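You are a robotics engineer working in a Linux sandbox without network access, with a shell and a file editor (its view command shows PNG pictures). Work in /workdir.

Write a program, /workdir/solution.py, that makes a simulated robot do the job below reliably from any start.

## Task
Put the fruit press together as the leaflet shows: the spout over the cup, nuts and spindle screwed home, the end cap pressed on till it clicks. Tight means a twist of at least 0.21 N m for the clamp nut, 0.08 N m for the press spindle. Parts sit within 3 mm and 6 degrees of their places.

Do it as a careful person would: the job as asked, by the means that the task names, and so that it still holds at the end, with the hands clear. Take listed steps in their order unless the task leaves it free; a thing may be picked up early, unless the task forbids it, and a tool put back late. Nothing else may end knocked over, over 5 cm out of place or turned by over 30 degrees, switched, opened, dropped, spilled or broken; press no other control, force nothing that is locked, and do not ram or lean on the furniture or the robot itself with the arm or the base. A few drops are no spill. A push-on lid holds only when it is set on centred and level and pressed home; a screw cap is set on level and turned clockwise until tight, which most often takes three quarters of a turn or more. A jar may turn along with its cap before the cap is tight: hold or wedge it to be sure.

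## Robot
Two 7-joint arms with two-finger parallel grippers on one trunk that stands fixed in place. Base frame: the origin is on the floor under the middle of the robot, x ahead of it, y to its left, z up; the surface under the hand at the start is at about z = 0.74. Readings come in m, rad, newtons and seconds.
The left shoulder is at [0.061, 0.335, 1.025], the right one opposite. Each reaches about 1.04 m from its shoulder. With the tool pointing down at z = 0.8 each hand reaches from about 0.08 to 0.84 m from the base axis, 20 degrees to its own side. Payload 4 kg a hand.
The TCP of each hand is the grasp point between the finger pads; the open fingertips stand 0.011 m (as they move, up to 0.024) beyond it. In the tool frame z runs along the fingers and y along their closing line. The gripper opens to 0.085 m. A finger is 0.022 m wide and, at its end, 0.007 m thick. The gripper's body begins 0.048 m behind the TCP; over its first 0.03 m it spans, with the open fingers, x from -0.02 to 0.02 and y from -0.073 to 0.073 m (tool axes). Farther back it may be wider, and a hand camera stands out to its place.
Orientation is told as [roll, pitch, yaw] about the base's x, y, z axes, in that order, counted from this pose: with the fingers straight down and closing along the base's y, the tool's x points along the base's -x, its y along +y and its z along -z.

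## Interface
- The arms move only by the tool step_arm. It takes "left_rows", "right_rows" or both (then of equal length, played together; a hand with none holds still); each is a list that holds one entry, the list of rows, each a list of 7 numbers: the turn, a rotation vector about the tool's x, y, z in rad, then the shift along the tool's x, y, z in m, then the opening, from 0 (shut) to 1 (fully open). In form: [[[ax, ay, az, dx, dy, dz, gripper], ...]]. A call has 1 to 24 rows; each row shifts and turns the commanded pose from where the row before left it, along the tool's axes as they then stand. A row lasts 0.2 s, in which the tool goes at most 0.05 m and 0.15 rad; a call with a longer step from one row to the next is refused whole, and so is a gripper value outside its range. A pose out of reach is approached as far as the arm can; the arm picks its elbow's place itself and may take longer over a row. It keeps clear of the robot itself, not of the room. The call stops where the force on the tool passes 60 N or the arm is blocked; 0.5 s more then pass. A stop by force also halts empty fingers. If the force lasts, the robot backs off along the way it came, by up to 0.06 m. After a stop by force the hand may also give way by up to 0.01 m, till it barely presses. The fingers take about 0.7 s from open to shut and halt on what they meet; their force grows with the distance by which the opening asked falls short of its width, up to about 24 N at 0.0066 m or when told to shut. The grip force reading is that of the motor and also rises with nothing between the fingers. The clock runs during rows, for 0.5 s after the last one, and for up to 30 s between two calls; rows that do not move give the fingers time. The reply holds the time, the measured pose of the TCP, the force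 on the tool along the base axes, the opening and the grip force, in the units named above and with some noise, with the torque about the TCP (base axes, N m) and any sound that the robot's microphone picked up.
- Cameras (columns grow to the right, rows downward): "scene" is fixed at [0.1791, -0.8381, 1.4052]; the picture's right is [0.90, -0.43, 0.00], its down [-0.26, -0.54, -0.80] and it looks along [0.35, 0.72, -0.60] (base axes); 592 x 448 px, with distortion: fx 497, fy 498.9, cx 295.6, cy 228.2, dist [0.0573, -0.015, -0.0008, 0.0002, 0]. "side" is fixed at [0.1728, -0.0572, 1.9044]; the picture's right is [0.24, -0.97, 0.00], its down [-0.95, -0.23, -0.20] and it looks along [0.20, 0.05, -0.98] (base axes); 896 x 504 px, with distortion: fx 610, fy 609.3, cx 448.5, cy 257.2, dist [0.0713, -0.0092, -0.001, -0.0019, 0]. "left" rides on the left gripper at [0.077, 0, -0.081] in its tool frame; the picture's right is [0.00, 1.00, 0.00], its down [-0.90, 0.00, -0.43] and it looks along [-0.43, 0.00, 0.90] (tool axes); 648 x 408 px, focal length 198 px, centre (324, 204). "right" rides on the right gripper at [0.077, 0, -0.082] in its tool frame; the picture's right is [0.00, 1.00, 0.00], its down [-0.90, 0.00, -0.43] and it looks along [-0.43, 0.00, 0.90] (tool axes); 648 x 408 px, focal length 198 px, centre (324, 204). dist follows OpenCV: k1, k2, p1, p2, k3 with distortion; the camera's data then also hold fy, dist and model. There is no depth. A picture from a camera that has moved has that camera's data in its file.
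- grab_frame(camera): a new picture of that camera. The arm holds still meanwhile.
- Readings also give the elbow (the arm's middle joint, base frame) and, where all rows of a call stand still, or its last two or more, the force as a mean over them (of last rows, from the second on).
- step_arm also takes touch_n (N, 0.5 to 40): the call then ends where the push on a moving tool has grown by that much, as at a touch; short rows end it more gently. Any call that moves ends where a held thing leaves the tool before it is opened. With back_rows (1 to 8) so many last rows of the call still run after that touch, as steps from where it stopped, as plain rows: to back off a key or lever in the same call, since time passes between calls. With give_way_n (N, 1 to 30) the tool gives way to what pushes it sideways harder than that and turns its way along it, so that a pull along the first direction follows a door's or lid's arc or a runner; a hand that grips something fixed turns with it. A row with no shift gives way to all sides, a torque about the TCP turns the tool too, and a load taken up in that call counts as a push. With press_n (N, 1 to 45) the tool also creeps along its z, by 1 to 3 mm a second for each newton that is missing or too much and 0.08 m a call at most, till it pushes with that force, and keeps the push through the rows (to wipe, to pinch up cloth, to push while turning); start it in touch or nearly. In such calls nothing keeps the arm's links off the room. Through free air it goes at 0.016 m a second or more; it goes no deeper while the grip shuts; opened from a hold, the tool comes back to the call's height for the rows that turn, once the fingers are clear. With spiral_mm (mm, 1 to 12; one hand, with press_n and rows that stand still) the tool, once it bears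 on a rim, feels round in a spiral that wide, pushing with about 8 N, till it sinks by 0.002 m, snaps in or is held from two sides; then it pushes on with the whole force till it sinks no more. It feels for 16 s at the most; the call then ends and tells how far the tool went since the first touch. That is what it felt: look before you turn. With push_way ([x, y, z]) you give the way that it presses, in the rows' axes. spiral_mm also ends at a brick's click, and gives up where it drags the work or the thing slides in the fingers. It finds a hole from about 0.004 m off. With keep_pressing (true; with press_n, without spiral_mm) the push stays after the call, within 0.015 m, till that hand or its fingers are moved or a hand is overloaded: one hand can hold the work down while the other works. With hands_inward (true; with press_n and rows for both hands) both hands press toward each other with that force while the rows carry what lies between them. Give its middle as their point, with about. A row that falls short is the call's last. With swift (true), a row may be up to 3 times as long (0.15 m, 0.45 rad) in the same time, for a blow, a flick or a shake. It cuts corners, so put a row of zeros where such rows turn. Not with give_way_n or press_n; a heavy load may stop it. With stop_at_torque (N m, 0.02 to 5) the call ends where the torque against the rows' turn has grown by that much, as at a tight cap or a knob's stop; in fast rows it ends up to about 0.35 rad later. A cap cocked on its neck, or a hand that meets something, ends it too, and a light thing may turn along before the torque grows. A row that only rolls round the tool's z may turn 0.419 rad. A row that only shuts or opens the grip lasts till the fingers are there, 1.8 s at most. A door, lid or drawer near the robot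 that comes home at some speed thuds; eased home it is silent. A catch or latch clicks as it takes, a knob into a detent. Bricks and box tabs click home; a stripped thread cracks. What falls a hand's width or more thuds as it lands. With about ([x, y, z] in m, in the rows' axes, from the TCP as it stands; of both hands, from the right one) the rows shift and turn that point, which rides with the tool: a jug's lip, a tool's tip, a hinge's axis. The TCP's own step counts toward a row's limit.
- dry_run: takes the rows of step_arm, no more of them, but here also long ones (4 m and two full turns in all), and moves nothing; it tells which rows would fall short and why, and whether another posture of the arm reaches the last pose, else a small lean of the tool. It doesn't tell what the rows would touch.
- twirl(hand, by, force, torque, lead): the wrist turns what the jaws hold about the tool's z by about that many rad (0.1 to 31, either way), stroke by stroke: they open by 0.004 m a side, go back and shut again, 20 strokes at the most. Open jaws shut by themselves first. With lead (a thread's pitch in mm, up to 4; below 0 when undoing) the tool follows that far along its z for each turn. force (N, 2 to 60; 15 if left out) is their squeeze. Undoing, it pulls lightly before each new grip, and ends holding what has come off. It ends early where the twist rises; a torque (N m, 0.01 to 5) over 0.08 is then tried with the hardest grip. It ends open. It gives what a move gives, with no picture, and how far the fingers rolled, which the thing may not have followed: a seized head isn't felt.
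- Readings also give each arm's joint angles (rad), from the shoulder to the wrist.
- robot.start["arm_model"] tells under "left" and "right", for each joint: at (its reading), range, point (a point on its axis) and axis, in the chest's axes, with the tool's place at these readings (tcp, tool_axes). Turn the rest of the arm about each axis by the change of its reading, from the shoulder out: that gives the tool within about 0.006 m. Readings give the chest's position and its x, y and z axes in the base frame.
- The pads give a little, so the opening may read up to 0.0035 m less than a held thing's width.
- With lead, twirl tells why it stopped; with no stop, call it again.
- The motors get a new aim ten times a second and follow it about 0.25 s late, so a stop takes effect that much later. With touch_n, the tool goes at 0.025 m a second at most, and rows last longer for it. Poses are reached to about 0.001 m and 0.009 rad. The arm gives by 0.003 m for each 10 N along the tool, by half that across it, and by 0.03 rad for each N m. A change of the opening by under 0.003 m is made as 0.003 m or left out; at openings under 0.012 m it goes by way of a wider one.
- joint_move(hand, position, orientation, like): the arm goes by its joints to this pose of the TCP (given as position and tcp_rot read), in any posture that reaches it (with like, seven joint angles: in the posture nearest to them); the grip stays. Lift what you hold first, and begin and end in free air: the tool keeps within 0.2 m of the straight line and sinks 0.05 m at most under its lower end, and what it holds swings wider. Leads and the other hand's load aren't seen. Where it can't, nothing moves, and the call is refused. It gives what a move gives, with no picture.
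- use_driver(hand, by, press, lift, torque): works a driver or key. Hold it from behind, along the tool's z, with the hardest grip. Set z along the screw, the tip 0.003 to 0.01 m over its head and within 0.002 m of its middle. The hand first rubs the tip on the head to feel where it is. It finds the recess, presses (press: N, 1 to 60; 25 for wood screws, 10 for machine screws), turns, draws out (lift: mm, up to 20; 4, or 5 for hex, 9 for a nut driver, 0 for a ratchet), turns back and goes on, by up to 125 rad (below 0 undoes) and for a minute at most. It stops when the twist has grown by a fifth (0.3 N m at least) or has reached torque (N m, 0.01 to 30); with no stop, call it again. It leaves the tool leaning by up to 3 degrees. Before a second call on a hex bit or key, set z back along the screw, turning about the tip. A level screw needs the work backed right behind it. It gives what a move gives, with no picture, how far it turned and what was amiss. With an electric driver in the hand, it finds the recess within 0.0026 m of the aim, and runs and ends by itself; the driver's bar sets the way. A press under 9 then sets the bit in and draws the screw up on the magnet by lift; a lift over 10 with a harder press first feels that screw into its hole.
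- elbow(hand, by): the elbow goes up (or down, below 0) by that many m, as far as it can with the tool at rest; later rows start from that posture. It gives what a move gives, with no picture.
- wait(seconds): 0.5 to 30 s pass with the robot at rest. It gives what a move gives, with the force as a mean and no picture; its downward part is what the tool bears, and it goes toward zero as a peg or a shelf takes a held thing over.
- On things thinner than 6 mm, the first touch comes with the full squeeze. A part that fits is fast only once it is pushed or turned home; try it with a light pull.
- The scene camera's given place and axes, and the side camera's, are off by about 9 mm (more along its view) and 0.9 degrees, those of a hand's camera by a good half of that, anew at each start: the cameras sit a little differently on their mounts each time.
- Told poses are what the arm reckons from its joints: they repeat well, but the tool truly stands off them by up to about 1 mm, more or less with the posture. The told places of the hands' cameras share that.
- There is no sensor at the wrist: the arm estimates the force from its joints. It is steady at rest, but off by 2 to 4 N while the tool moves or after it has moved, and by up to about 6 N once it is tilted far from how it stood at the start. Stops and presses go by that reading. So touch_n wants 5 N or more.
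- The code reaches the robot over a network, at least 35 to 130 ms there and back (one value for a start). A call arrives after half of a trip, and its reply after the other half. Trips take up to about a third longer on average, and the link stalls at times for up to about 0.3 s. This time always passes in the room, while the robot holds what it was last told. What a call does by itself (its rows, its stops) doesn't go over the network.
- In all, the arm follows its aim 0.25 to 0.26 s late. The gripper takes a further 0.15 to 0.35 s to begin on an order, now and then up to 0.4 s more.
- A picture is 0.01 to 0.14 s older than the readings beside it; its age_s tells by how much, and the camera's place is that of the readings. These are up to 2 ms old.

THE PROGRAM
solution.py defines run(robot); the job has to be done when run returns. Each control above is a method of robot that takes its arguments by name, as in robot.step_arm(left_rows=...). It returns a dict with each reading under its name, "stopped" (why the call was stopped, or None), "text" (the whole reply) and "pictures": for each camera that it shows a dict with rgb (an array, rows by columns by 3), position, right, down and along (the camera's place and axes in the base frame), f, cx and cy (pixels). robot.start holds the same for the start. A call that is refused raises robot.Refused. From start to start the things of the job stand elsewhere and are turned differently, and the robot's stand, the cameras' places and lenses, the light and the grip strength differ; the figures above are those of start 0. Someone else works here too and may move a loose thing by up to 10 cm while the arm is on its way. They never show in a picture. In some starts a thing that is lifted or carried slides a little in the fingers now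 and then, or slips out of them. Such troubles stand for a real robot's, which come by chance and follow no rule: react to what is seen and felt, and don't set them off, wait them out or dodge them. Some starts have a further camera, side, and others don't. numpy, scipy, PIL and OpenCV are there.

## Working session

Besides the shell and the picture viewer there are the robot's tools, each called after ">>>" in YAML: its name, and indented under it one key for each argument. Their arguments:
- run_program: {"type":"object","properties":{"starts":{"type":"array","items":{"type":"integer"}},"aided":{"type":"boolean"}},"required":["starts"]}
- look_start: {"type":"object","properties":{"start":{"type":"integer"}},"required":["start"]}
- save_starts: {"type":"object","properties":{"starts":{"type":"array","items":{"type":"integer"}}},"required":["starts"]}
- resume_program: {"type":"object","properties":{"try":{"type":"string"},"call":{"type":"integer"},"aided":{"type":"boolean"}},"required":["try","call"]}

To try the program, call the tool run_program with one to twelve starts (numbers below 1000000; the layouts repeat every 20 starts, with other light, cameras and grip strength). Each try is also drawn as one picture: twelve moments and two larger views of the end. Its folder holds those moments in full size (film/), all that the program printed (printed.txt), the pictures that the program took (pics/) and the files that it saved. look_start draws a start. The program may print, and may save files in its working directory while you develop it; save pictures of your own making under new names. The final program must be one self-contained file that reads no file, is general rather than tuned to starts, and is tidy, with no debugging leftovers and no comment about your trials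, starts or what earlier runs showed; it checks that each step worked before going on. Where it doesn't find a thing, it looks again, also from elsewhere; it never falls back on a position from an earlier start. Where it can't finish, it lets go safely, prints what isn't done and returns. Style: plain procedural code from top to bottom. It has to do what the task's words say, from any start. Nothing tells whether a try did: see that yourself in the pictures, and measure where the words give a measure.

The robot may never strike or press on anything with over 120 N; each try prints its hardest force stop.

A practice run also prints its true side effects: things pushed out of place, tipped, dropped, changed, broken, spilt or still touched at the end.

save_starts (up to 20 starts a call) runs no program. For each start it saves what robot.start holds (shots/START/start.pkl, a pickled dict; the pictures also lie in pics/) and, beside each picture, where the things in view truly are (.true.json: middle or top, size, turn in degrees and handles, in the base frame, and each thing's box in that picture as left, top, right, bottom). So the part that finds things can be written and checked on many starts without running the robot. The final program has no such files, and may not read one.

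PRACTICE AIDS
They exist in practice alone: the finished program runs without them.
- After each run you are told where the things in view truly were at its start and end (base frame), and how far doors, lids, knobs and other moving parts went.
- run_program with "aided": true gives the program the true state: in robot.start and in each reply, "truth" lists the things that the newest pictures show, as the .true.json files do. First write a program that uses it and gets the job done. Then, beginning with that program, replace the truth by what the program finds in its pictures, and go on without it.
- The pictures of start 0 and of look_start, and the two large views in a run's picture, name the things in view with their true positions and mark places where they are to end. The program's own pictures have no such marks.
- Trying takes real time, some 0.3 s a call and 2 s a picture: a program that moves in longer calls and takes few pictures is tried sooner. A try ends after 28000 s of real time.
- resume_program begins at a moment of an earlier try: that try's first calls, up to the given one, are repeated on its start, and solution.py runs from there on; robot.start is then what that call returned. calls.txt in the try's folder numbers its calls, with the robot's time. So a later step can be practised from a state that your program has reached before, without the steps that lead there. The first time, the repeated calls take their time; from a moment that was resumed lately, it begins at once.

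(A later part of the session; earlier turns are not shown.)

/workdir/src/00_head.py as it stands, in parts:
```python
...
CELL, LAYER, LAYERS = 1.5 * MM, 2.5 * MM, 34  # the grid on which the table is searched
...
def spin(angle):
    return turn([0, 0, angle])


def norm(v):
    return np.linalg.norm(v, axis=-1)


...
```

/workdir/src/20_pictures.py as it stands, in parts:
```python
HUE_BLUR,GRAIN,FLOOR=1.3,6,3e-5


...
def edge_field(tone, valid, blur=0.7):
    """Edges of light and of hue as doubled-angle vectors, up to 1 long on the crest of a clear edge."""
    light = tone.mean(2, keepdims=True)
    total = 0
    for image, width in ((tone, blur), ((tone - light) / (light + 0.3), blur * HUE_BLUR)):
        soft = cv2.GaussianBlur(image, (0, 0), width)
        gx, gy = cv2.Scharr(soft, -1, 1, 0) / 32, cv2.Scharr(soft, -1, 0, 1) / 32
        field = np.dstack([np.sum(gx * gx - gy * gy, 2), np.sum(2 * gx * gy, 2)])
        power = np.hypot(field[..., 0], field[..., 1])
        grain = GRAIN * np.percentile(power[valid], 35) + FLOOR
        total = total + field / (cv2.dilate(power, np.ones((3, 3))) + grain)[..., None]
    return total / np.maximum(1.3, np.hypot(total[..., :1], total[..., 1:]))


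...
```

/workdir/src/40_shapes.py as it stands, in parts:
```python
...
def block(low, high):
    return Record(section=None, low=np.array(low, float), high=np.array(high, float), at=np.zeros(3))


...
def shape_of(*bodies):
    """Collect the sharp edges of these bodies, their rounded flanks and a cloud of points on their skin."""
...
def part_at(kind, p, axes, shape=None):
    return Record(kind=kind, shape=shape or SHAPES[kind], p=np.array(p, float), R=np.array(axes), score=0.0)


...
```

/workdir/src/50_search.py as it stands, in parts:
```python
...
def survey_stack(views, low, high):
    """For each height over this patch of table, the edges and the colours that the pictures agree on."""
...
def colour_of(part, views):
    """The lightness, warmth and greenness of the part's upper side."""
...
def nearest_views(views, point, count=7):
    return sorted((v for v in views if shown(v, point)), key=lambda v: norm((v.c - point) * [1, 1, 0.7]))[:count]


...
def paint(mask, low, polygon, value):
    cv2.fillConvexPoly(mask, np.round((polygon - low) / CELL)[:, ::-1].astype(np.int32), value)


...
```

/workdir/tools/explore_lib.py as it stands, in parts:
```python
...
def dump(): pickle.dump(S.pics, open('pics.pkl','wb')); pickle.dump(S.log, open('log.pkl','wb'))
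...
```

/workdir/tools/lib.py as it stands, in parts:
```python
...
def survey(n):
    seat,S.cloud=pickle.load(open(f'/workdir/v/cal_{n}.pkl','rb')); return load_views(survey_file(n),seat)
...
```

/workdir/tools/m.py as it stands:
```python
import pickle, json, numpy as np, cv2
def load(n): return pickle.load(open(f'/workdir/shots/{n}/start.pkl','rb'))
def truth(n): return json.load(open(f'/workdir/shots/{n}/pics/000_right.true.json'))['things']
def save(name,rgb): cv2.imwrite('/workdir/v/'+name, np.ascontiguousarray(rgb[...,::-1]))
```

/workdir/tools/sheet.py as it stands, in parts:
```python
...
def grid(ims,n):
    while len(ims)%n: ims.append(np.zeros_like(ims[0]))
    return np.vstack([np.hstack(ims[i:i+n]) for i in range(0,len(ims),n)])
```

```bash
cd /workdir; cat tools/lib.py tools/dev.py tools/exp.py; cat /tmp/s.py; cat /tmp/x.py; ls runs
```

```text
import sys, glob, pickle, time, json, os; sys.path.insert(0,'/workdir/tools')
exec(''.join(open(f).read() for f in sorted(glob.glob('/workdir/src/*.py'))))
from sheet import crop, grid, save
from m import truth
np.set_printoptions(suppress=True,linewidth=200,precision=3)
cv2.setNumThreads(1)
def survey_file(n): return f"/workdir/runs/{'006' if n<9 else '007'}_start{n}/views.pkl"
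def load_views(f,seat=None):
    S.seat=seat or {h:np.zeros(6) for h in SIDE}; S.table=0.74; V=[]
    for d in pickle.load(open(f,'rb')):
        v=make_view(d['hand'],d['picture'],d['position'],d['width']); v.tag=d['tag']; v.n=len(V); V.append(v)
    return V
def survey(n):
    seat,S.cloud=pickle.load(open(f'/workdir/v/cal_{n}.pkl','rb')); return load_views(survey_file(n),seat)
NAMES={'press base':'base','juice cup':'cup','juice tray':'tray','press basket':'basket','strainer disc':'strainer','plunger':'plunger','yoke bar':'yoke','hand wheel':'wheel','spacer sleeve':'sleeve','thick washer':'washer','press spindle':'spindle','end cap':'cap','clamp nut':'nut'}
def true_parts(n):
    out=[]
    for t in truth(n):
        k=NAMES[t['name']]; R=spin(np.radians(t['yaw'])); c=np.array(t['centre'])+R@[0,{'base':0.03,'tray':0.014}.get(k,0),0]
        p=part_at(k,c-UP*SHAPES[k].height/2,R); p.tilt=t['tilt']; p.mid=c; p.t=t
        if t['tilt']==0: p.p[2]=t['foot_top_z'][0]; p.mid=middle_of(p)
        out.append(p)
    return out
def overlay(v,parts,size=300,half=None,gamma=0.7,text='',dots=True):
    p=parts[0]; m=middle_of(p); uv=project(v,m); half=half or max(p.shape.radius,p.shape.height/2)*1.35*v.f/((m-v.c)@v.C[:,2])+3
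    im=crop((v.tone**2*200).clip(0,255).astype(np.uint8),uv,half,size,gamma)
    for q,col in zip(parts,[(255,0,255),(0,255,255),(255,255,0)]*9):
        if dots:
            for x in (project(v,edges_in(v,q)[0])-uv)*size/2/half+size/2: cv2.circle(im,tuple((x*8).round().astype(int)),8,col,-1,cv2.LINE_AA,3)
    cv2.putText(im,text,(3,12),0,0.4,(0,0,255),1); return im
def close_views(V,p,n=99):
    m=middle_of(p); W=[v for v in V if shown(v,m[None])[0]]
    return sorted(W,key=lambda v:norm(v.c-m))[:n]
def old_views():
    S.seat=pickle.load(open('/workdir/v/cal2.pkl','rb')); V=[]
    for f in ('003','004'):
        for d in pickle.load(open(f'/workdir/runs/{f}_start2/pics.pkl','rb')):
            V.append(make_view(d['hand'],d['pic'],d['pose'][0],0.085))
    return V

# ---- development hooks
import pickle as _pk, time as _tm
_log = []
_make_view = make_view
def make_view(hand, picture, position, width):
    v = _make_view(hand, picture, position, width)
    v.n = len(_log)
    _log.append(dict(hand=hand, picture=picture, position=position, width=width, t=S.reading['t'], tag=getattr(S, 'tag', '')))
    return v
def _dump(): _pk.dump(_log, open('views.pkl', 'wb'))

# ---- experiment helpers
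import json
def park(hand):
    s = SIDE[hand]
    home = pose([0.36, s * 0.62, 1.08], s * PI / 2)
    go(hand, shifted(S.aim[hand], UP * max(0, 1.08 - S.aim[hand].p[2])))
    command("joint_move", hand=hand, position=home.p.tolist(), orientation=[0, 0, home.yaw], like=[-0.76, 0.26, 0, 1.45, 0, 1.43, 2.33])
    S.aim[hand] = measured(hand)
    go(hand, home)
def init(robot):
    S.robot, S.reading = robot, robot.start
    S.aim = {h: measured(h) for h in SIDE}; S.jaw = {h: min(0.085, jaw_width(h)) for h in SIDE}; S.seat = {h: np.zeros(6) for h in SIDE}
def TR(n):
    out = {}
    for t in json.load(open(f'/workdir/shots/{n}/pics/000_right.true.json'))['things']: out.setdefault(t['name'], []).append(t)
    return out
def say(hand, tag):
    r = S.reading
    print(f"{tag}: t={r['t']:.0f} p={np.round(np.array(r[hand+'_position'])*1e3,1)} yaw={np.degrees(measured(hand).yaw):.1f} F={r[hand+'_ft_force']} T={r[hand+'_torque']} w={r[hand+'_gripper_width']} g={r[hand+'_gripper_force']} stop={(r['stopped'] or '')[:70]}", {k: v for k, v in r.items() if not k.startswith(('left_', 'right_', 'chest', 'stopped')) and k not in ('t', 'text', 'stopped', 'pictures', 'truth') and 'joints allow' not in k})
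def look(hand, tag, name=None):
    S.tag = tag
    r = command("grab_frame", camera=hand)
    make_view(hand, r["pictures"][hand], S.reading[hand + "_position"], jaw_width(hand))
    if name and 'truth' in r:
        for t in r['truth']:
            if name in t['name']: print('   truth', t['name'], t['centre'], t['yaw'], t['tilt'], t['foot_top_z'])
def at_z(q, z): return pose([q.p[0], q.p[1], z], q.yaw, q.lean)
def pick(hand, p, yaw, opening, shut, tag, zs=1.0):
    q = pose(p, yaw); S.jaw[hand] = opening
    go(hand, at_z(S.aim[hand], zs), at_z(q, zs), at_z(q, q.p[2] + 0.08)); look(hand, tag + ' above', tag)
    go(hand, q, step=0.02); say(hand, tag + ' down')
    set_jaw(hand, shut); say(hand, tag + ' shut'); look(hand, tag + ' shut', tag)
    go(hand, at_z(q, zs)); say(hand, tag + ' up'); look(hand, tag + ' held', tag)
def touch(hand, depth, n=6, step=0.002, **o):
    a = S.aim[hand]
    return play(hand, line(a, shifted(a, -UP * depth), step), touch_n=n, **o)
def put(hand, p, yaw, above, opening, tag, zs=1.0, step=0.002, release=True):
    q = pose(p, yaw)
    go(hand, at_z(q, zs), at_z(q, q.p[2] + above)); say(hand, tag + ' over'); look(hand, tag + ' over', tag)
    touch(hand, above + 0.006, step=step); say(hand, tag + ' touch'); print('   expected z', p[2]); look(hand, tag + ' touch', tag)
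    if release: let_go(hand, opening, tag, zs)
def let_go(hand, opening, tag, zs=1.0):
    set_jaw(hand, opening); say(hand, tag + ' open')
    go(hand, at_z(S.aim[hand], zs)); look(hand, tag + ' placed', tag)
np.set_printoptions(suppress=True)
def where(hand, name, near):
    r = command("grab_frame", camera=hand)
    c = [t for t in r['truth'] if name in t['name']]
    return min(c, key=lambda t: norm(np.array(t['centre'][:2]) - near[:2]))
def apick(hand, name, p, yaw, opening, shut, zs=1.03):
    p = np.array(p, float); S.jaw[hand] = opening
    go(hand, at_z(S.aim[hand], zs), pose([*p[:2], zs], yaw))
    for k in range(4):
        q = pose(p, yaw); go(hand, at_z(S.aim[hand], p[2] + 0.08), at_z(q, p[2] + 0.08)); look(hand, name + ' above')
        go(hand, at_z(q, p[2] + 0.04), step=0.02); look(hand, name + ' near')
        t = where(hand, name, p)
        if norm(np.array(t['centre'][:2]) - p[:2]) < 0.002: break
        print('moved', t); p[:2] = t['centre'][:2]
    go(hand, q, step=0.01); look(hand, name + ' down')
    set_jaw(hand, shut); say(hand, name + ' shut')
    go(hand, at_z(q, zs)); look(hand, name + ' held', name)
def twirl(h, name, **a):
    r = command('twirl', hand=h, **a); say(h, f'twirl {a}'); print('     ', [l for l in r['text'].split('\n') if not l.startswith(('left_', 'right_', 'chest', 't:'))], r[h + '_joint angles'][6]); S.aim[h] = measured(h); S.jaw[h] = jaw_width(h); look(h, 'twirl', name)
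    return r
exec(open('/workdir/tools/lib.py').read())
ALL=list(LOOKS)+['washer','nut','sleeve']
for n in map(int,sys.argv[1:]):
    t0=time.time(); V=survey(n); T=true_parts(n); low=np.array([0.12,-0.72]); st=survey_stack(V,low,[0.84,0.76])
    map_table(st); map_leaflet(S.cloud); F=find_all(V,st,ALL,[]); s=f'{n} {time.time()-t0:.0f}s top {S.leaflet[:,2].max():.3f}:'; worst=0
    for p in T:
        c=[q for q in F if q.kind==p.kind]; q=min(c,key=lambda q:norm(middle_of(q)-p.mid)) if c else None
        if q is None: s+=f' {p.kind}/{p.tilt} NONE;'; continue
        d=norm(middle_of(q)-p.mid)*1e3; dt=np.degrees(tilt_of(q))-p.tilt; dy=np.degrees(wrap(yaw_of(q.R)-yaw_of(p.R),PI if p.kind=='yoke' else 2*PI)) if p.kind in('base','yoke','tray') else 0
        if d>2 or abs(dt)>3 or abs(dy)>2.5: s+=f' {p.kind}/{p.tilt} d{d:.1f} t{dt:.0f} y{dy:.0f} s{q.score:.2f};'
    if not any(q.kind=='stand' for q in F): s+=' no stand'
    print(s,flush=True)
    im=np.ascontiguousarray((st.tones[4]**2*200).clip(0,255).astype(np.uint8))
    P=lambda poly,c:cv2.polylines(im,[np.round((poly-low)/CELL)[:,::-1].astype(np.int32)],True,c,2)
    P(S.table_top,(0,0,255)); P(S.behind_leaflet,(255,0,0)); [P(b,(255,255,0)) for b in S.boards]; [P(footprint(q),(255,0,255)) for q in F]
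    cv2.putText(im,str(n),(5,40),0,1.5,(0,255,0),3); save(f'map{n}.png',im)
    pickle.dump(([(q.kind,q.p,q.R,q.score) for q in F],S.table_top,S.boards,S.leaflet,S.behind_leaflet),open(f'v/found{n}.pkl','wb'))
def survey_poses(hand):
    s = SIDE[hand]
    stops = [(0.39, 0.50, 0.98, 0.6, 0), (0.40, 0.30, 0.98, 0.3, 0), (0.40, 0.10, 0.98, 0, 0), (0.44, 0.08, 1.04, 0, -0.5),
             (0.56, 0.06, 1.04, 0, 0), (0.60, 0.26, 1.04, 0.2, 0), (0.60, 0.48, 1.04, 0.4, 0), (0.56, 0.36, 1.04, PI, 0),
             (0.48, 0.16, 1.04, PI, 0), (0.46, 0.08, 1.04, PI, -0.5), (0.44, 0.12, 1.04, PI / 2, -0.3)]
    return [pose([x, 0.06 + s * y, z], s * yaw, [0, lean, 0]) for x, y, z, yaw, lean in stops]
def park(hand):
    s = SIDE[hand]
    home = pose([0.36, s * 0.62, 1.08], s * PI / 2)
    go(hand, shifted(S.aim[hand], UP * max(0, 1.08 - S.aim[hand].p[2])))
    try:
        command("joint_move", hand=hand, position=home.p.tolist(), orientation=[0, 0, home.yaw], like=[-0.76, 0.26, 0, 1.45, 0, 1.43, 2.33])
    except S.robot.Refused as e:
        print('refused', e)
    S.aim[hand] = measured(hand)
    go(hand, home)
    print(S.reading[hand + '_joint angles'])
def run(robot):
    S.robot, S.reading = robot, robot.start
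    S.aim = {h: measured(h) for h in SIDE}; S.jaw = {h: 0.085 for h in SIDE}; S.seat = {h: np.zeros(6) for h in SIDE}
    try:
        for h in SIDE: park(h)
        for h in SIDE:
            for q in survey_poses(h):
                go(h, q); snap(h)
            print(S.reading[h + '_joint angles']); park(h)
    except Trouble as e: print(e, S.reading['text'][-400:])
    _dump()
002_start2
003_start2
004_start2
005_start2
006_start0
006_start1
006_start2
006_start3
006_start4
006_start5
006_start6
006_start7
006_start8
006_start9
007_start10
007_start11
007_start12
007_start13
007_start14
007_start15
007_start16
007_start17
007_start18
007_start19
007_start9
008_start1
009_start1
010_start1
011_start1
012_start1
013_start1
```

View /workdir/start0/pics/000_scene.png

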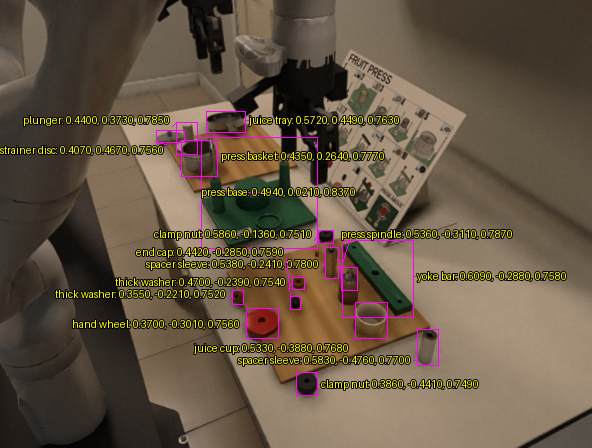

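```bash
cd /workdir; head -c 5500 v/all.txt; cat tools/m.py tools/sheet.py tools/show.py; cat runs/013_start1/solution.py | sed -n '/^def run/,$p'
```

```text
--- 0 ['scene', 'right', 'left', 'side'] [0.4457, 0.1132, 1.0665] [0.439, -0.3198, 1.0652] [0.0, -0.0001, 1.0247] {'scene': ((448, 592, 3), 497.0), 'right': ((408, 648, 3), 198.4), 'left': ((408, 648, 3), 198.4), 'side': ((504, 896, 3), 610.0)}
    press base      [0.494, 0.021, 0.837] [0.21, 0.19, 0.195] 0.0 0 [0.74, 0.935]
    juice cup       [0.533, -0.388, 0.768] [0.052, 0.051, 0.036] 88.0 0 [0.75, 0.786]
    juice tray      [0.572, 0.449, 0.763] [0.112, 0.14, 0.028] -4.0 9 [0.738, 0.789]
    press basket    [0.435, 0.264, 0.777] [0.084, 0.084, 0.055] -97.0 0 [0.75, 0.805]
    strainer disc   [0.407, 0.467, 0.756] [0.076, 0.076, 0.02] 173.0 10 [0.739, 0.773]
    plunger         [0.44, 0.373, 0.785] [0.075, 0.075, 0.07] 90.0 0 [0.75, 0.82]
    yoke bar        [0.609, -0.288, 0.758] [0.196, 0.034, 0.016] -92.0 0 [0.75, 0.766]
    hand wheel      [0.37, -0.301, 0.756] [0.057, 0.057, 0.012] -23.0 0 [0.75, 0.762]
    spacer sleeve   [0.583, -0.476, 0.77] [0.022, 0.022, 0.06] 154.0 0 [0.74, 0.8]
    thick washer    [0.355, -0.221, 0.752] [0.024, 0.024, 0.008] 8.0 51 [0.739, 0.765]
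    spacer sleeve   [0.538, -0.241, 0.78] [0.022, 0.022, 0.06] 88.0 0 [0.75, 0.81]
    thick washer    [0.47, -0.239, 0.754] [0.024, 0.024, 0.008] 88.0 0 [0.75, 0.758]
    press spindle   [0.536, -0.311, 0.787] [0.028, 0.028, 0.073] 88.0 0 [0.751, 0.823]
    end cap         [0.442, -0.285, 0.759] [0.018, 0.018, 0.018] 163.0 0 [0.75, 0.768]
    clamp nut       [0.386, -0.441, 0.749] [0.032, 0.032, 0.019] -122.0 0 [0.74, 0.759]
    clamp nut       [0.586, -0.136, 0.751] [0.032, 0.032, 0.019] -130.0 12 [0.737, 0.765]
--- 1 ['scene', 'right', 'left', 'side'] [0.5408, -0.0498, 1.0735] [0.4642, -0.4214, 1.0137] [-0.0001, -0.0, 1.0247] {'scene': ((448, 592, 3), 595.9), 'right': ((408, 648, 3), 198.4), 'left': ((408, 648, 3), 198.4), 'side': ((504, 896, 3), 617.9)}
    press base      [0.483, -0.027, 0.837] [0.21, 0.19, 0.195] -2.0 0 [0.74, 0.935]
    juice cup       [0.485, -0.442, 0.768] [0.052, 0.051, 0.036] -14.0 0 [0.75, 0.786]
    juice tray      [0.596, 0.308, 0.764] [0.112, 0.14, 0.028] 73.0 0 [0.75, 0.778]
    press basket    [0.557, 0.153, 0.777] [0.084, 0.084, 0.055] -160.0 0 [0.75, 0.805]
    strainer disc   [0.326, 0.136, 0.76] [0.076, 0.076, 0.02] 92.0 0 [0.75, 0.77]
    plunger         [0.351, 0.291, 0.785] [0.075, 0.075, 0.07] 52.0 0 [0.75, 0.82]
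    yoke bar        [0.579, -0.393, 0.758] [0.196, 0.034, 0.016] 88.0 0 [0.75, 0.766]
    hand wheel      [0.46, -0.558, 0.746] [0.057, 0.057, 0.012] -143.0 0 [0.74, 0.752]
    spacer sleeve   [0.478, -0.242, 0.78] [0.022, 0.022, 0.06] 178.0 0 [0.75, 0.81]
    thick washer    [0.316, -0.433, 0.749] [0.024, 0.024, 0.008] 29.0 33 [0.737, 0.761]
    spacer sleeve   [0.501, -0.302, 0.78] [0.022, 0.022, 0.06] -156.0 0 [0.75, 0.81]
    thick washer    [0.454, -0.301, 0.754] [0.024, 0.024, 0.008] 110.0 0 [0.75, 0.758]
    press spindle   [0.501, -0.352, 0.787] [0.028, 0.028, 0.073] 92.0 0 [0.751, 0.823]
    end cap         [0.402, -0.33, 0.759] [0.018, 0.018, 0.018] -163.0 0 [0.75, 0.768]
    clamp nut       [0.576, -0.214, 0.759] [0.032, 0.032, 0.019] -68.0 0 [0.75, 0.769]
    clamp nut       [0.28, -0.359, 0.749] [0.032, 0.032, 0.019] -97.0 0 [0.74, 0.759]
--- 2 ['scene', 'right', 'left', 'side'] [0.4093, 0.2096, 1.0982] [0.5333, -0.1042, 1.003] [0.0, 0.0, 1.0248] {'scene': ((448, 592, 3), 404.9), 'right': ((408, 648, 3), 198.4), 'left': ((408, 648, 3), 198.4), 'side': ((504, 896, 3), 675.6)}
    press base      [0.443, 0.144, 0.837] [0.21, 0.19, 0.195] -89.0 0 [0.74, 0.935]
    juice cup       [0.438, -0.242, 0.768] [0.052, 0.051, 0.036] 90.0 0 [0.75, 0.786]
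    juice tray      [0.473, 0.58, 0.764] [0.112, 0.14, 0.028] -130.0 0 [0.75, 0.778]
    press basket    [0.498, 0.413, 0.777] [0.084, 0.084, 0.055] 113.0 0 [0.75, 0.805]
    strainer disc   [0.334, 0.417, 0.76] [0.076, 0.076, 0.02] 86.0 0 [0.75, 0.77]
    plunger         [0.309, 0.525, 0.785] [0.075, 0.075, 0.07] 7.0 0 [0.75, 0.82]
    yoke bar        [0.51, -0.14, 0.758] [0.196, 0.034, 0.016] -90.0 0 [0.75, 0.766]
    hand wheel      [0.385, -0.366, 0.746] [0.057, 0.057, 0.012] 174.0 0 [0.74, 0.752]
    spacer sleeve   [0.272, 0.226, 0.77] [0.022, 0.022, 0.06] -11.0 0 [0.74, 0.8]
    thick washer    [0.301, 0.285, 0.744] [0.024, 0.024, 0.008] 169.0 0 [0.74, 0.748]
    spacer sleeve   [0.438, -0.095, 0.78] [0.022, 0.022, 0.06] 90.0 0 [0.75, 0.81]
    thick washer    [0.378, -0.086, 0.754] [0.024, 0.024, 0.008] 81.0 0 [0.75, 0.758]
    press spindle   [0.454, -0.135, 0.764] [0.028, 0.028, 0.073] -49.0 90 [0.75, 0.778]
    end cap         [0.399, -0.189, 0.759] [0.018, 0.018, 0.018] 35.0 0 [0.75, 0.768]
    clamp nut       [0.283, -0.167, 0.759] [0.032, 0.032, 0.019] 170.0 0 [0.75, 0.769]
    clamp nut       [0.235, -0.229, 0.749] [0.032, 0.032, 0.019] 14.0 0 [0.74, 0.759]
--- 3 ['scene', 'right', 'left', 'side'] [0.4985, 0.2137, 1.0251] [0.5026, -0.2914, 1.0213] [0.0001, -0.0001, 1.0246] {'scene': ((448, 592, 3), 484.4), 'right': ((408, 648, 3), 198.4), 'left': ((408, 648, 3), 198.4), 'side': ((504, 896, 3), 516.2)}
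    press base      [0.545, 0.045, 0.837] [0.21, 0.19, 0.195] -96.0 0 [0.74, 0.935]
    juice cup       [0.539, -0.336, 0.768] [0.052, 0.051, 0.036] 90.0 0 [0.75, 0.786]
    juice tray      [0.647, 0.427, 0.762] [0.112, 0.14, 0.028] 172.0 12 [0.736, 0.789]
    press basket    [0.6, 0.275, 0.777] [0.084, 0.084, 0.055] 102.0 0 [0.75, 0.805]
    strainer disc   [0.423, 0.302, 0.76] [0.076, 0.076, 0.02] 69.0 0 [0.7import pickle, json, numpy as np, cv2
def load(n): return pickle.load(open(f'/workdir/shots/{n}/start.pkl','rb'))
def truth(n): return json.load(open(f'/workdir/shots/{n}/pics/000_right.true.json'))['things']
def save(name,rgb): cv2.imwrite('/workdir/v/'+name, np.ascontiguousarray(rgb[...,::-1]))
import sys; sys.path.insert(0,'/workdir/tools')
from m import *
def proj(pic,X):
    d=np.array(X)-pic['position']; z=d@pic['along']
    return np.stack([pic['cx']+pic['f']*(d@pic['right'])/z, pic['cy']+pic['f']*(d@pic['down'])/z],-1)
def crop(rgb,uv,half,size,gamma=0.7):
    M=np.array([[size/(2*half),0,0],[0,size/(2*half),0]],float); M[:,2]=size/2-np.array(uv)*size/(2*half)
    im=cv2.warpAffine(rgb,M,(size,size),flags=cv2.INTER_CUBIC)
    return (255*(im/255.)**gamma).astype(np.uint8)
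def grid(ims,n):
    while len(ims)%n: ims.append(np.zeros_like(ims[0]))
    return np.vstack([np.hstack(ims[i:i+n]) for i in range(0,len(ims),n)])
import sys; sys.path.insert(0,'/workdir/tools')
from sheet import *
# usage: show.py run out half size tag1 tag2 ...
L=pickle.load(open(f'/workdir/runs/{sys.argv[1]}/views.pkl','rb')); half=int(sys.argv[3]); size=int(sys.argv[4]); ims=[]
for i,v in enumerate(L):
    if any(t in v['tag'] or t==str(i) for t in sys.argv[5:]):
        im=crop(v['picture']['rgb'],(324,min(max(half,230),408-half)),half,size); cv2.putText(im,f"{i} {v['tag']}",(4,14),0,0.45,(255,255,0),1); ims.append(im)
save(sys.argv[2],grid(ims,max(1,1400//size)))
def run(robot):
    init(robot); T = TR(1); S.jaw = {'left': 0.085, 'right': 0.042}
    by = np.radians(-2); O = np.array([0.484, 0.003, 0]); B = spin(by)
    W = lambda x, y, z: O + B @ [x, y, z]
    xy = lambda t, z: np.array([*t['centre'][:2], z])
    try:
        h = 'right'
        go(h, at_z(S.aim[h], 1.03)); S.jaw[h] = 0.046
        q = pose(W(0.082, 0, 0.952), -PI / 2); go(h, at_z(q, 1.03), at_z(q, 1.0), q, step=0.02)
        twirl(h, 'nut', by=31, force=15, torque=0.35, lead=1.25)
        twirl(h, 'nut', by=2, force=15, torque=0.35, lead=1.25)
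        twirl(h, 'nut', by=2, force=15, torque=0.6, lead=1.25)
        go(h, at_z(S.aim[h], 1.03))
        apick(h, 'wheel', xy(T['hand wheel'][0], 0.7625), -PI / 2, 0.075, 0)
        put(h, W(0, 0, 0.927 + 0.0225), -PI / 2, 0.03, 0.07, 'wheel', release=False, step=0.0015, zs=1.03)
        for k in range(8):
            a = S.aim[h]
            play(h, line(a, pose(a.p, a.yaw - 0.15), 1) * 1 + [pose(a.p, a.yaw - 0.15)] * 2, press_n=6); say(h, 'turn'); look(h, 'wheel turn', 'wheel')
        let_go(h, 0.07, 'wheel', 1.03)
        apick(h, 'cap', xy(T['end cap'][0], 0.7785), -PI / 2, 0.04, 0)
        put(h, W(0, 0, 0.939 + 0.0285), -PI / 2, 0.02, 0.03, 'cap', release=False, step=0.0015, zs=1.03)
        for n in (10, 20, 30, 40):
            r = play(h, [S.aim[h]] * 5, press_n=n); say(h, f'press {n}'); look(h, 'cap press', 'cap'); print([l for l in r['text'].split('\n') if not l.startswith(('left_', 'right_', 'chest', 't:'))])
        let_go(h, 0.03, 'cap', 1.03)
        look(h, 'end', 'wheel'); look(h, 'end', 'spindle')
    except Trouble as e: print(e, S.reading['text'][-400:])
    _dump()
```

View /workdir/v/a.png

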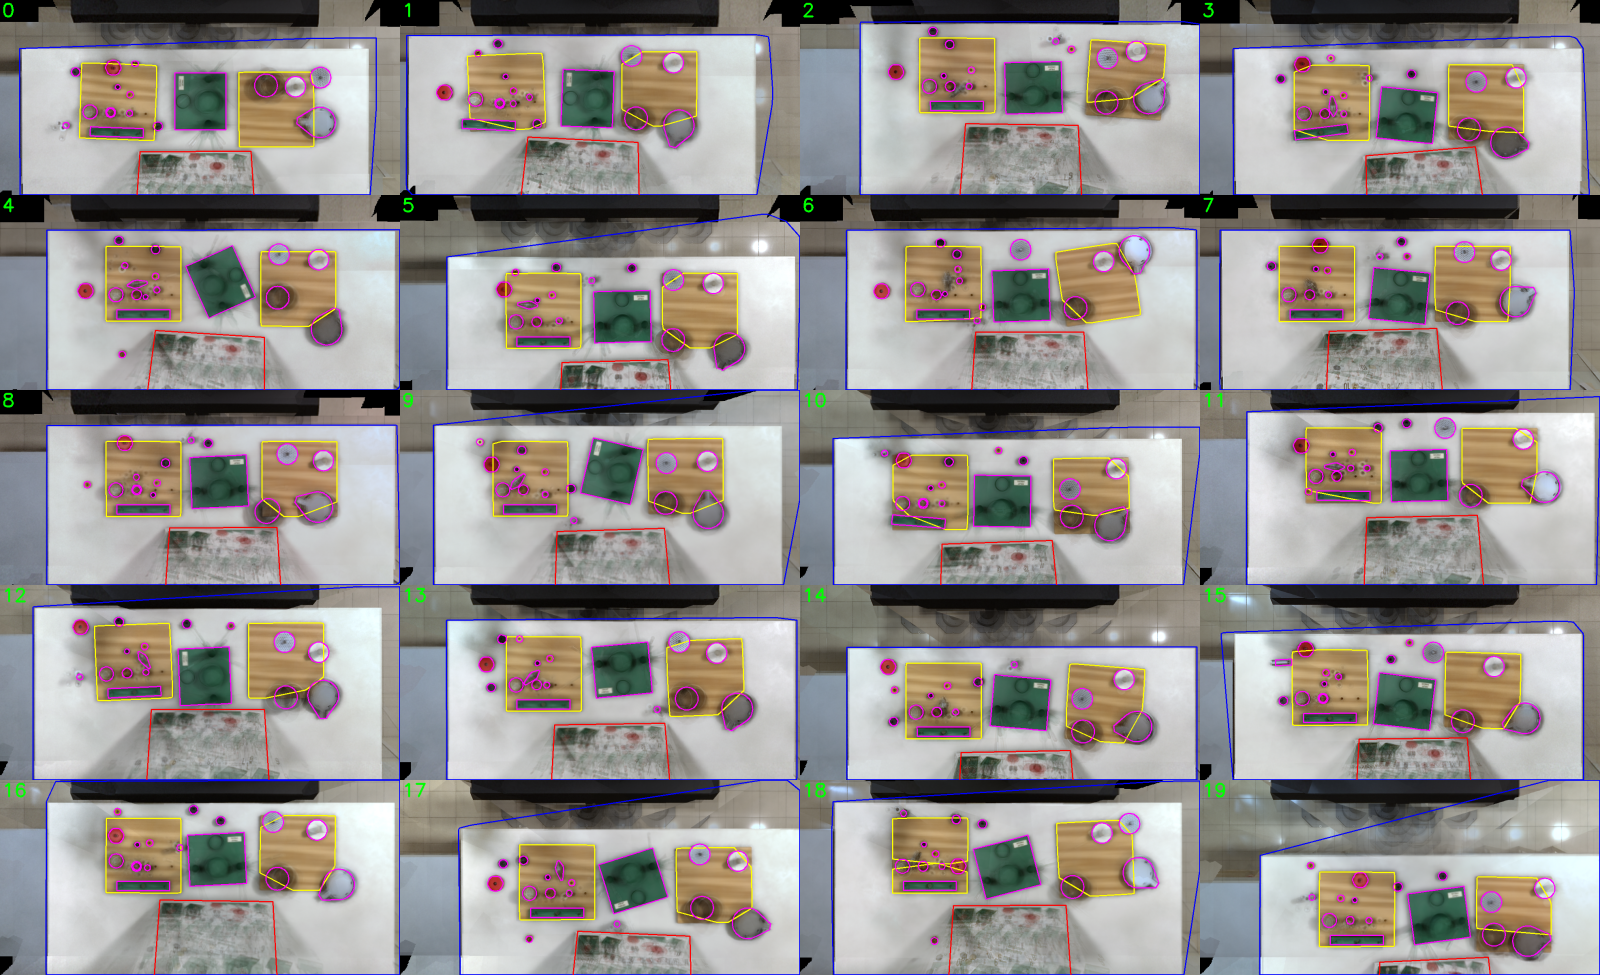

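```bash
cd /workdir; export OMP_NUM_THREADS=1 OPENBLAS_NUM_THREADS=1
python - <<'E'
import re
p='src/20_pictures.py'; s=open(p).read()
s=s.replace("HUE_BLUR,GRAIN,FLOOR=1.3,6,3e-5\n","").replace("blur * HUE_BLUR","1.3 * blur").replace("GRAIN * np.percentile(power[valid], 35) + FLOOR","6 * np.percentile(power[valid], 35) + 3e-5")
open(p,'w').write(s)
E
cat > /tmp/t1.py <<'E'
exec(open('/workdir/tools/lib.py').read())
for n in map(int,sys.argv[1:]):
    V=survey(n); st=survey_stack(V,np.array([0.12,-0.72]),[0.84,0.76])
    pickle.dump((st.tones[0].astype(np.float16),st.tones[4].astype(np.float16)),open(f'/tmp/tones{n}.pkl','wb'))
E
(python /tmp/t1.py 0 1 2 3 4 5 6 7 8 9 & python /tmp/t1.py 10 11 12 13 14 15 16 17 18 19; wait)
python - <<'E'
import pickle
d=pickle.load(open('/workdir/shots/0/start.pkl','rb'))
m=d['arm_model']['right']
print(m if not isinstance(m,dict) else {k:v for k,v in m.items()})
E
grep -E " (1[0-9]|[2-9][0-9]|[4-9]) \[0\.7[0-9]*, 0\.[0-9]*\]$|^---" v/all.txt | awk '/^---/{printf "\n%s:",$2; next}{printf " %s(%s %s)t%s;",$2,$3,$4,$(NF-2)}'
```

```text
{'at': [-0.8971, 0.61977, -1.58441, 1.58057, 0.61994, 1.57062, 2.45219], 'range': [[-3.05433, 3.05433], [-2.19911, 2.19911], [-3.05433, 3.05433], [0.03491, 2.53073], [-3.05433, 3.05433], [-2.04204, 2.04204], [-3.05433, 3.05433]], 'point': [[0.06, -0.33, -0.1284], [0.0558, -0.3334, 0.0], [0.1271, -0.4328, 0.1712], [0.2, -0.5243, 0.3462], [0.3574, -0.3876, 0.3499], [0.439, -0.32, 0.3499], [0.4389, -0.3199, 0.1824]], 'axis': [[0.0, 0.0, 1.0], [0.7815, 0.6239, 0.0], [-0.3624, 0.454, -0.814], [-0.5184, 0.6277, 0.5808], [-0.771, -0.6368, 0.0], [-0.6368, 0.771, -0.0002], [-0.0002, 0.0001, 1.0]], 'slides': [False, False, False, False, False, False, False], 'tcp': [0.4389, -0.3199, 0.0404], 'tool_axes': [[-1.0, -0.001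, -0.0002], [-0.001, 1.0, -0.0001], [0.0002, -0.0001, -1.0]]}

0: tray([0.572, 0.449,)t9; disc([0.407, 0.467,)t10; washer([0.355, -0.221,)t51; nut([0.586, -0.136,)t12;
1: washer([0.316, -0.433,)t33;
2: spindle([0.454, -0.135,)t90;
3: tray([0.647, 0.427,)t12; wheel([0.357, -0.341,)t21; spindle([0.512, -0.229,)t90;
4: tray([0.602, 0.495,)t10; spindle([0.449, -0.212,)t90;
5: tray([0.699, 0.491,)t10; wheel([0.468, -0.336,)t18; washer([0.404, -0.293,)t49; spindle([0.525, -0.248,)t90;
6: tray([0.339, 0.521,)t10; washer([0.532, -0.045,)t44; spindle([0.438, -0.172,)t90; nut([0.298, -0.2,)t45;
7: tray([0.506, 0.458,)t10; wheel([0.306, -0.276,)t21; spindle([0.461, -0.302,)t90;
8: basket([0.566, 0.268,)t12;
9: wheel([0.395, -0.383,)t20; spindle([0.458, -0.285,)t90; nut([0.484, -0.089,)t13;
10:
11: tray([0.475, 0.541,)t8; wheel([0.325, -0.346,)t13; spindle([0.403, -0.223,)t90;
12: tray([0.542, 0.476,)t8; spindle([0.396, -0.187,)t90; nut([0.254, -0.28,)t13;
13: tray([0.587, 0.522,)t11; spindle([0.461, -0.232,)t90; nut([0.319, -0.342,)t31;
14: spindle([0.567, -0.187,)t90;
15: tray([0.617, 0.468,)t10; wheel([0.356, -0.329,)t21; sleeve([0.406, -0.422,)t90;
16: tray([0.513, 0.525,)t8;
17: tray([0.651, 0.579,)t9; spindle([0.454, -0.129,)t90;
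18: tray([0.47, 0.545,)t10; spindle([0.418, -0.291,)t90;
19: nut([0.514, 0.011,)t13;
```

```bash
cd /workdir; export OMP_NUM_THREADS=1 OPENBLAS_NUM_THREADS=1
cat > /tmp/t2.py <<'E'
exec(open('/workdir/tools/lib.py').read())
def rectangles(mask, low, gap, least):
    mask = cv2.morphologyEx(mask.astype(np.uint8), cv2.MORPH_OPEN, np.ones((5, 5)))
    mask = cv2.morphologyEx(mask, cv2.MORPH_CLOSE, np.ones((gap, gap)))
    cv2.drawContours(mask, cv2.findContours(mask, cv2.RETR_EXTERNAL, cv2.CHAIN_APPROX_SIMPLE)[0], -1, 1, -1)
    mask = cv2.morphologyEx(mask, cv2.MORPH_OPEN, np.ones((least, least)), borderValue=0)
    contours = sorted(cv2.findContours(mask, cv2.RETR_EXTERNAL, cv2.CHAIN_APPROX_SIMPLE)[0], key=cv2.contourArea)
    return [cv2.boxPoints(cv2.minAreaRect(c))[:, ::-1] * CELL + low for c in contours[::-1]]
low=np.array([0.12,-0.72]); ims=[]
for n in range(20):
    t0,t4=[t.astype(np.float32) for t in pickle.load(open(f'/tmp/tones{n}.pkl','rb'))]
    def col(tone):
        light = tone.mean(2) + 1e-6
        return light,(tone[..., 0] - tone[..., 2]) / light, 1.5 * (tone[..., 1] / light - 1)
    l,w,g=col(t0); white=(l>0.86)&(abs(w)<0.06)
    l,w,g=col(t4); wood=(l>0.5)&(abs(w-0.36)<0.16)&(abs(g)<0.08)
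    top=rectangles(white|wood|(g>0.1),low,3,75)[0]
    m=np.zeros(l.shape,np.uint8); paint(m,low,top,1)
    B=rectangles(wood&(m>0),low,15,31)
    im=np.ascontiguousarray((t4**2*200).clip(0,255).astype(np.uint8))
    P=lambda poly,c:cv2.polylines(im,[np.round((poly-low)/CELL)[:,::-1].astype(np.int32)],True,c,2)
    P(top,(0,0,255)); [P(b,(255,0,255)) for b in B]; cv2.putText(im,str(n),(5,40),0,1.5,(0,255,0),3)
    ims.append(cv2.resize(im,(350,170),interpolation=cv2.INTER_AREA))
    print(n,[(round(float(norm(b[1]-b[0]))*1e3),round(float(norm(b[2]-b[1]))*1e3)) for b in B],end='; ')
save('a.png',grid(ims,4))
E
python /tmp/t2.py
```

```text
0 [(275, 276), (234, 281)]; 1 [(278, 278)]; 2 [(278, 229), (279, 279)]; 3 [(277, 276), (277, 279)]; 4 [(276, 234), (274, 276)]; 5 [(278, 275), (276, 233)]; 6 [(278, 277), (278, 233)]; 7 [(231, 279)]; 8 [(278, 276), (276, 233)]; 9 [(276, 276), (276, 229)]; 10 [(281, 278), (243, 275)]; 11 [(278, 276), (277, 233)]; 12 [(276, 275), (279, 230)]; 13 [(281, 279), (232, 278)]; 14 [(279, 236), (280, 279)]; 15 [(279, 278), (279, 234)]; 16 [(276, 273)]; 17 [(277, 276), (278, 234)]; 18 [(279, 230), (277, 274)]; 19 [(274, 275), (276, 232)]; 
```

View /workdir/v/a.png

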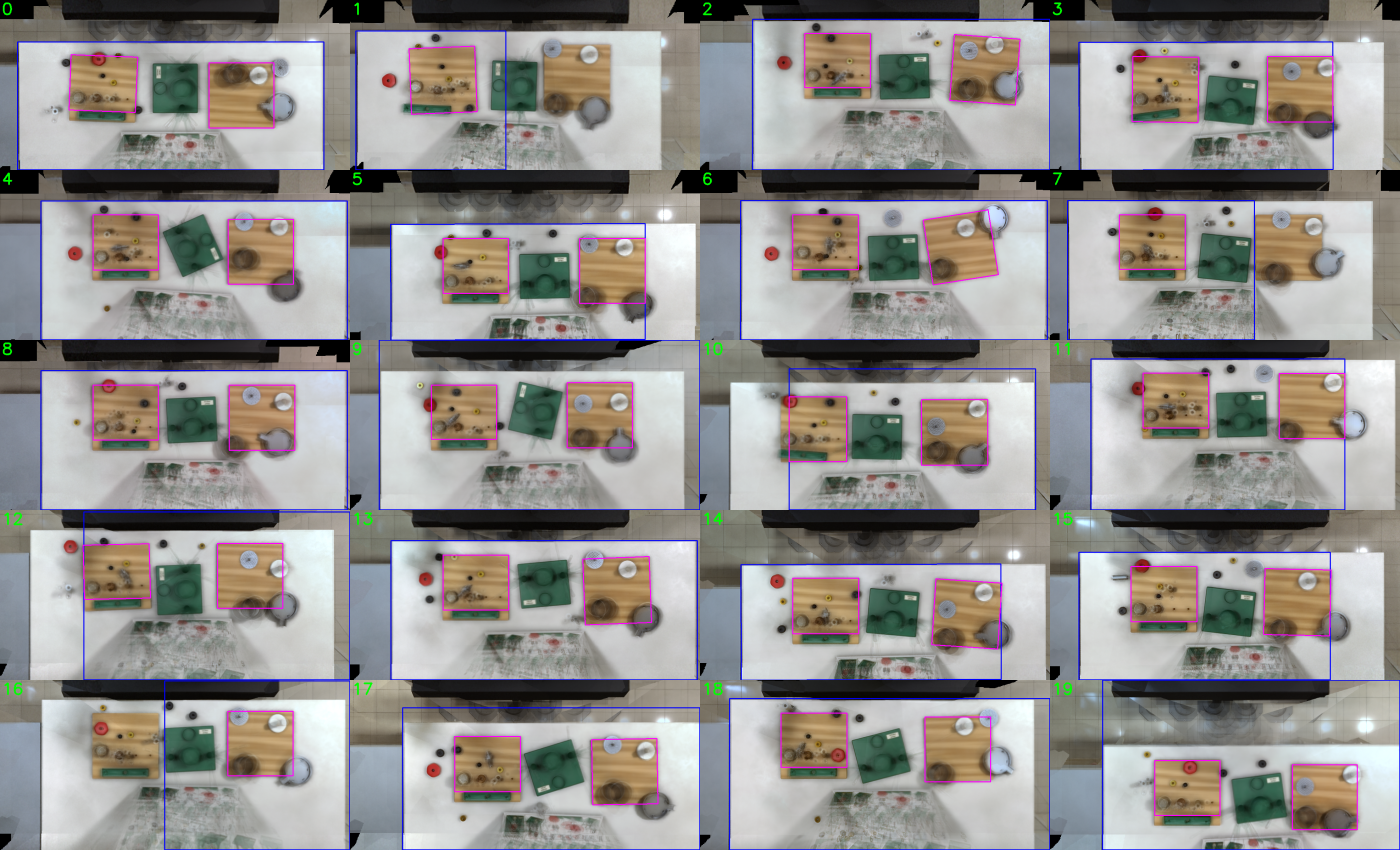

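```bash
cd /workdir; export OMP_NUM_THREADS=1 OPENBLAS_NUM_THREADS=1
cat > /tmp/t3.py <<'E'
exec(open('/workdir/tools/lib.py').read())
for n in map(int,sys.argv[1:]):
    V=survey(n); B=pickle.load(open(f'v/found{n}.pkl','rb'))[2]; out=[]
    b=max(B,key=lambda b:b[:,1].mean()); (cx,cy),(w,h),a=cv2.minAreaRect(b.astype(np.float32))
    for s in (136,137,138,139,140):
        sh=shape_of(block((-s,-s,0),(s,s,10))); p=part_at('board',[cx,cy,0.74],spin(np.radians(a)),sh)
        near=nearest_views(V,p.p,9)
        for k in range(2): p=fit(p,near,[1,1,0,0,0,0.3])
        out.append(f'{s}:{p.score:.2f}')
    print(n,out,colour_of(p,near))
E
python /tmp/t3.py 0 4 7 13 17 18
```

```text
0 ['136:0.52', '137:0.58', '138:0.64', '139:0.67', '140:0.63'] [0.802 0.308 0.039]
4 ['136:0.42', '137:0.48', '138:0.55', '139:0.58', '140:0.56'] [0.797 0.279 0.022]
7 ['136:0.41', '137:0.41', '138:0.49', '139:0.55', '140:0.56'] [0.8   0.312 0.032]
13 ['136:0.38', '137:0.40', '138:0.48', '139:0.52', '140:0.50'] [0.775 0.316 0.032]
17 ['136:0.45', '137:0.54', '138:0.62', '139:0.65', '140:0.61'] [0.808 0.275 0.035]
18 ['136:0.49', '137:0.54', '138:0.59', '139:0.61', '140:0.59'] [0.804 0.291 0.036]
```

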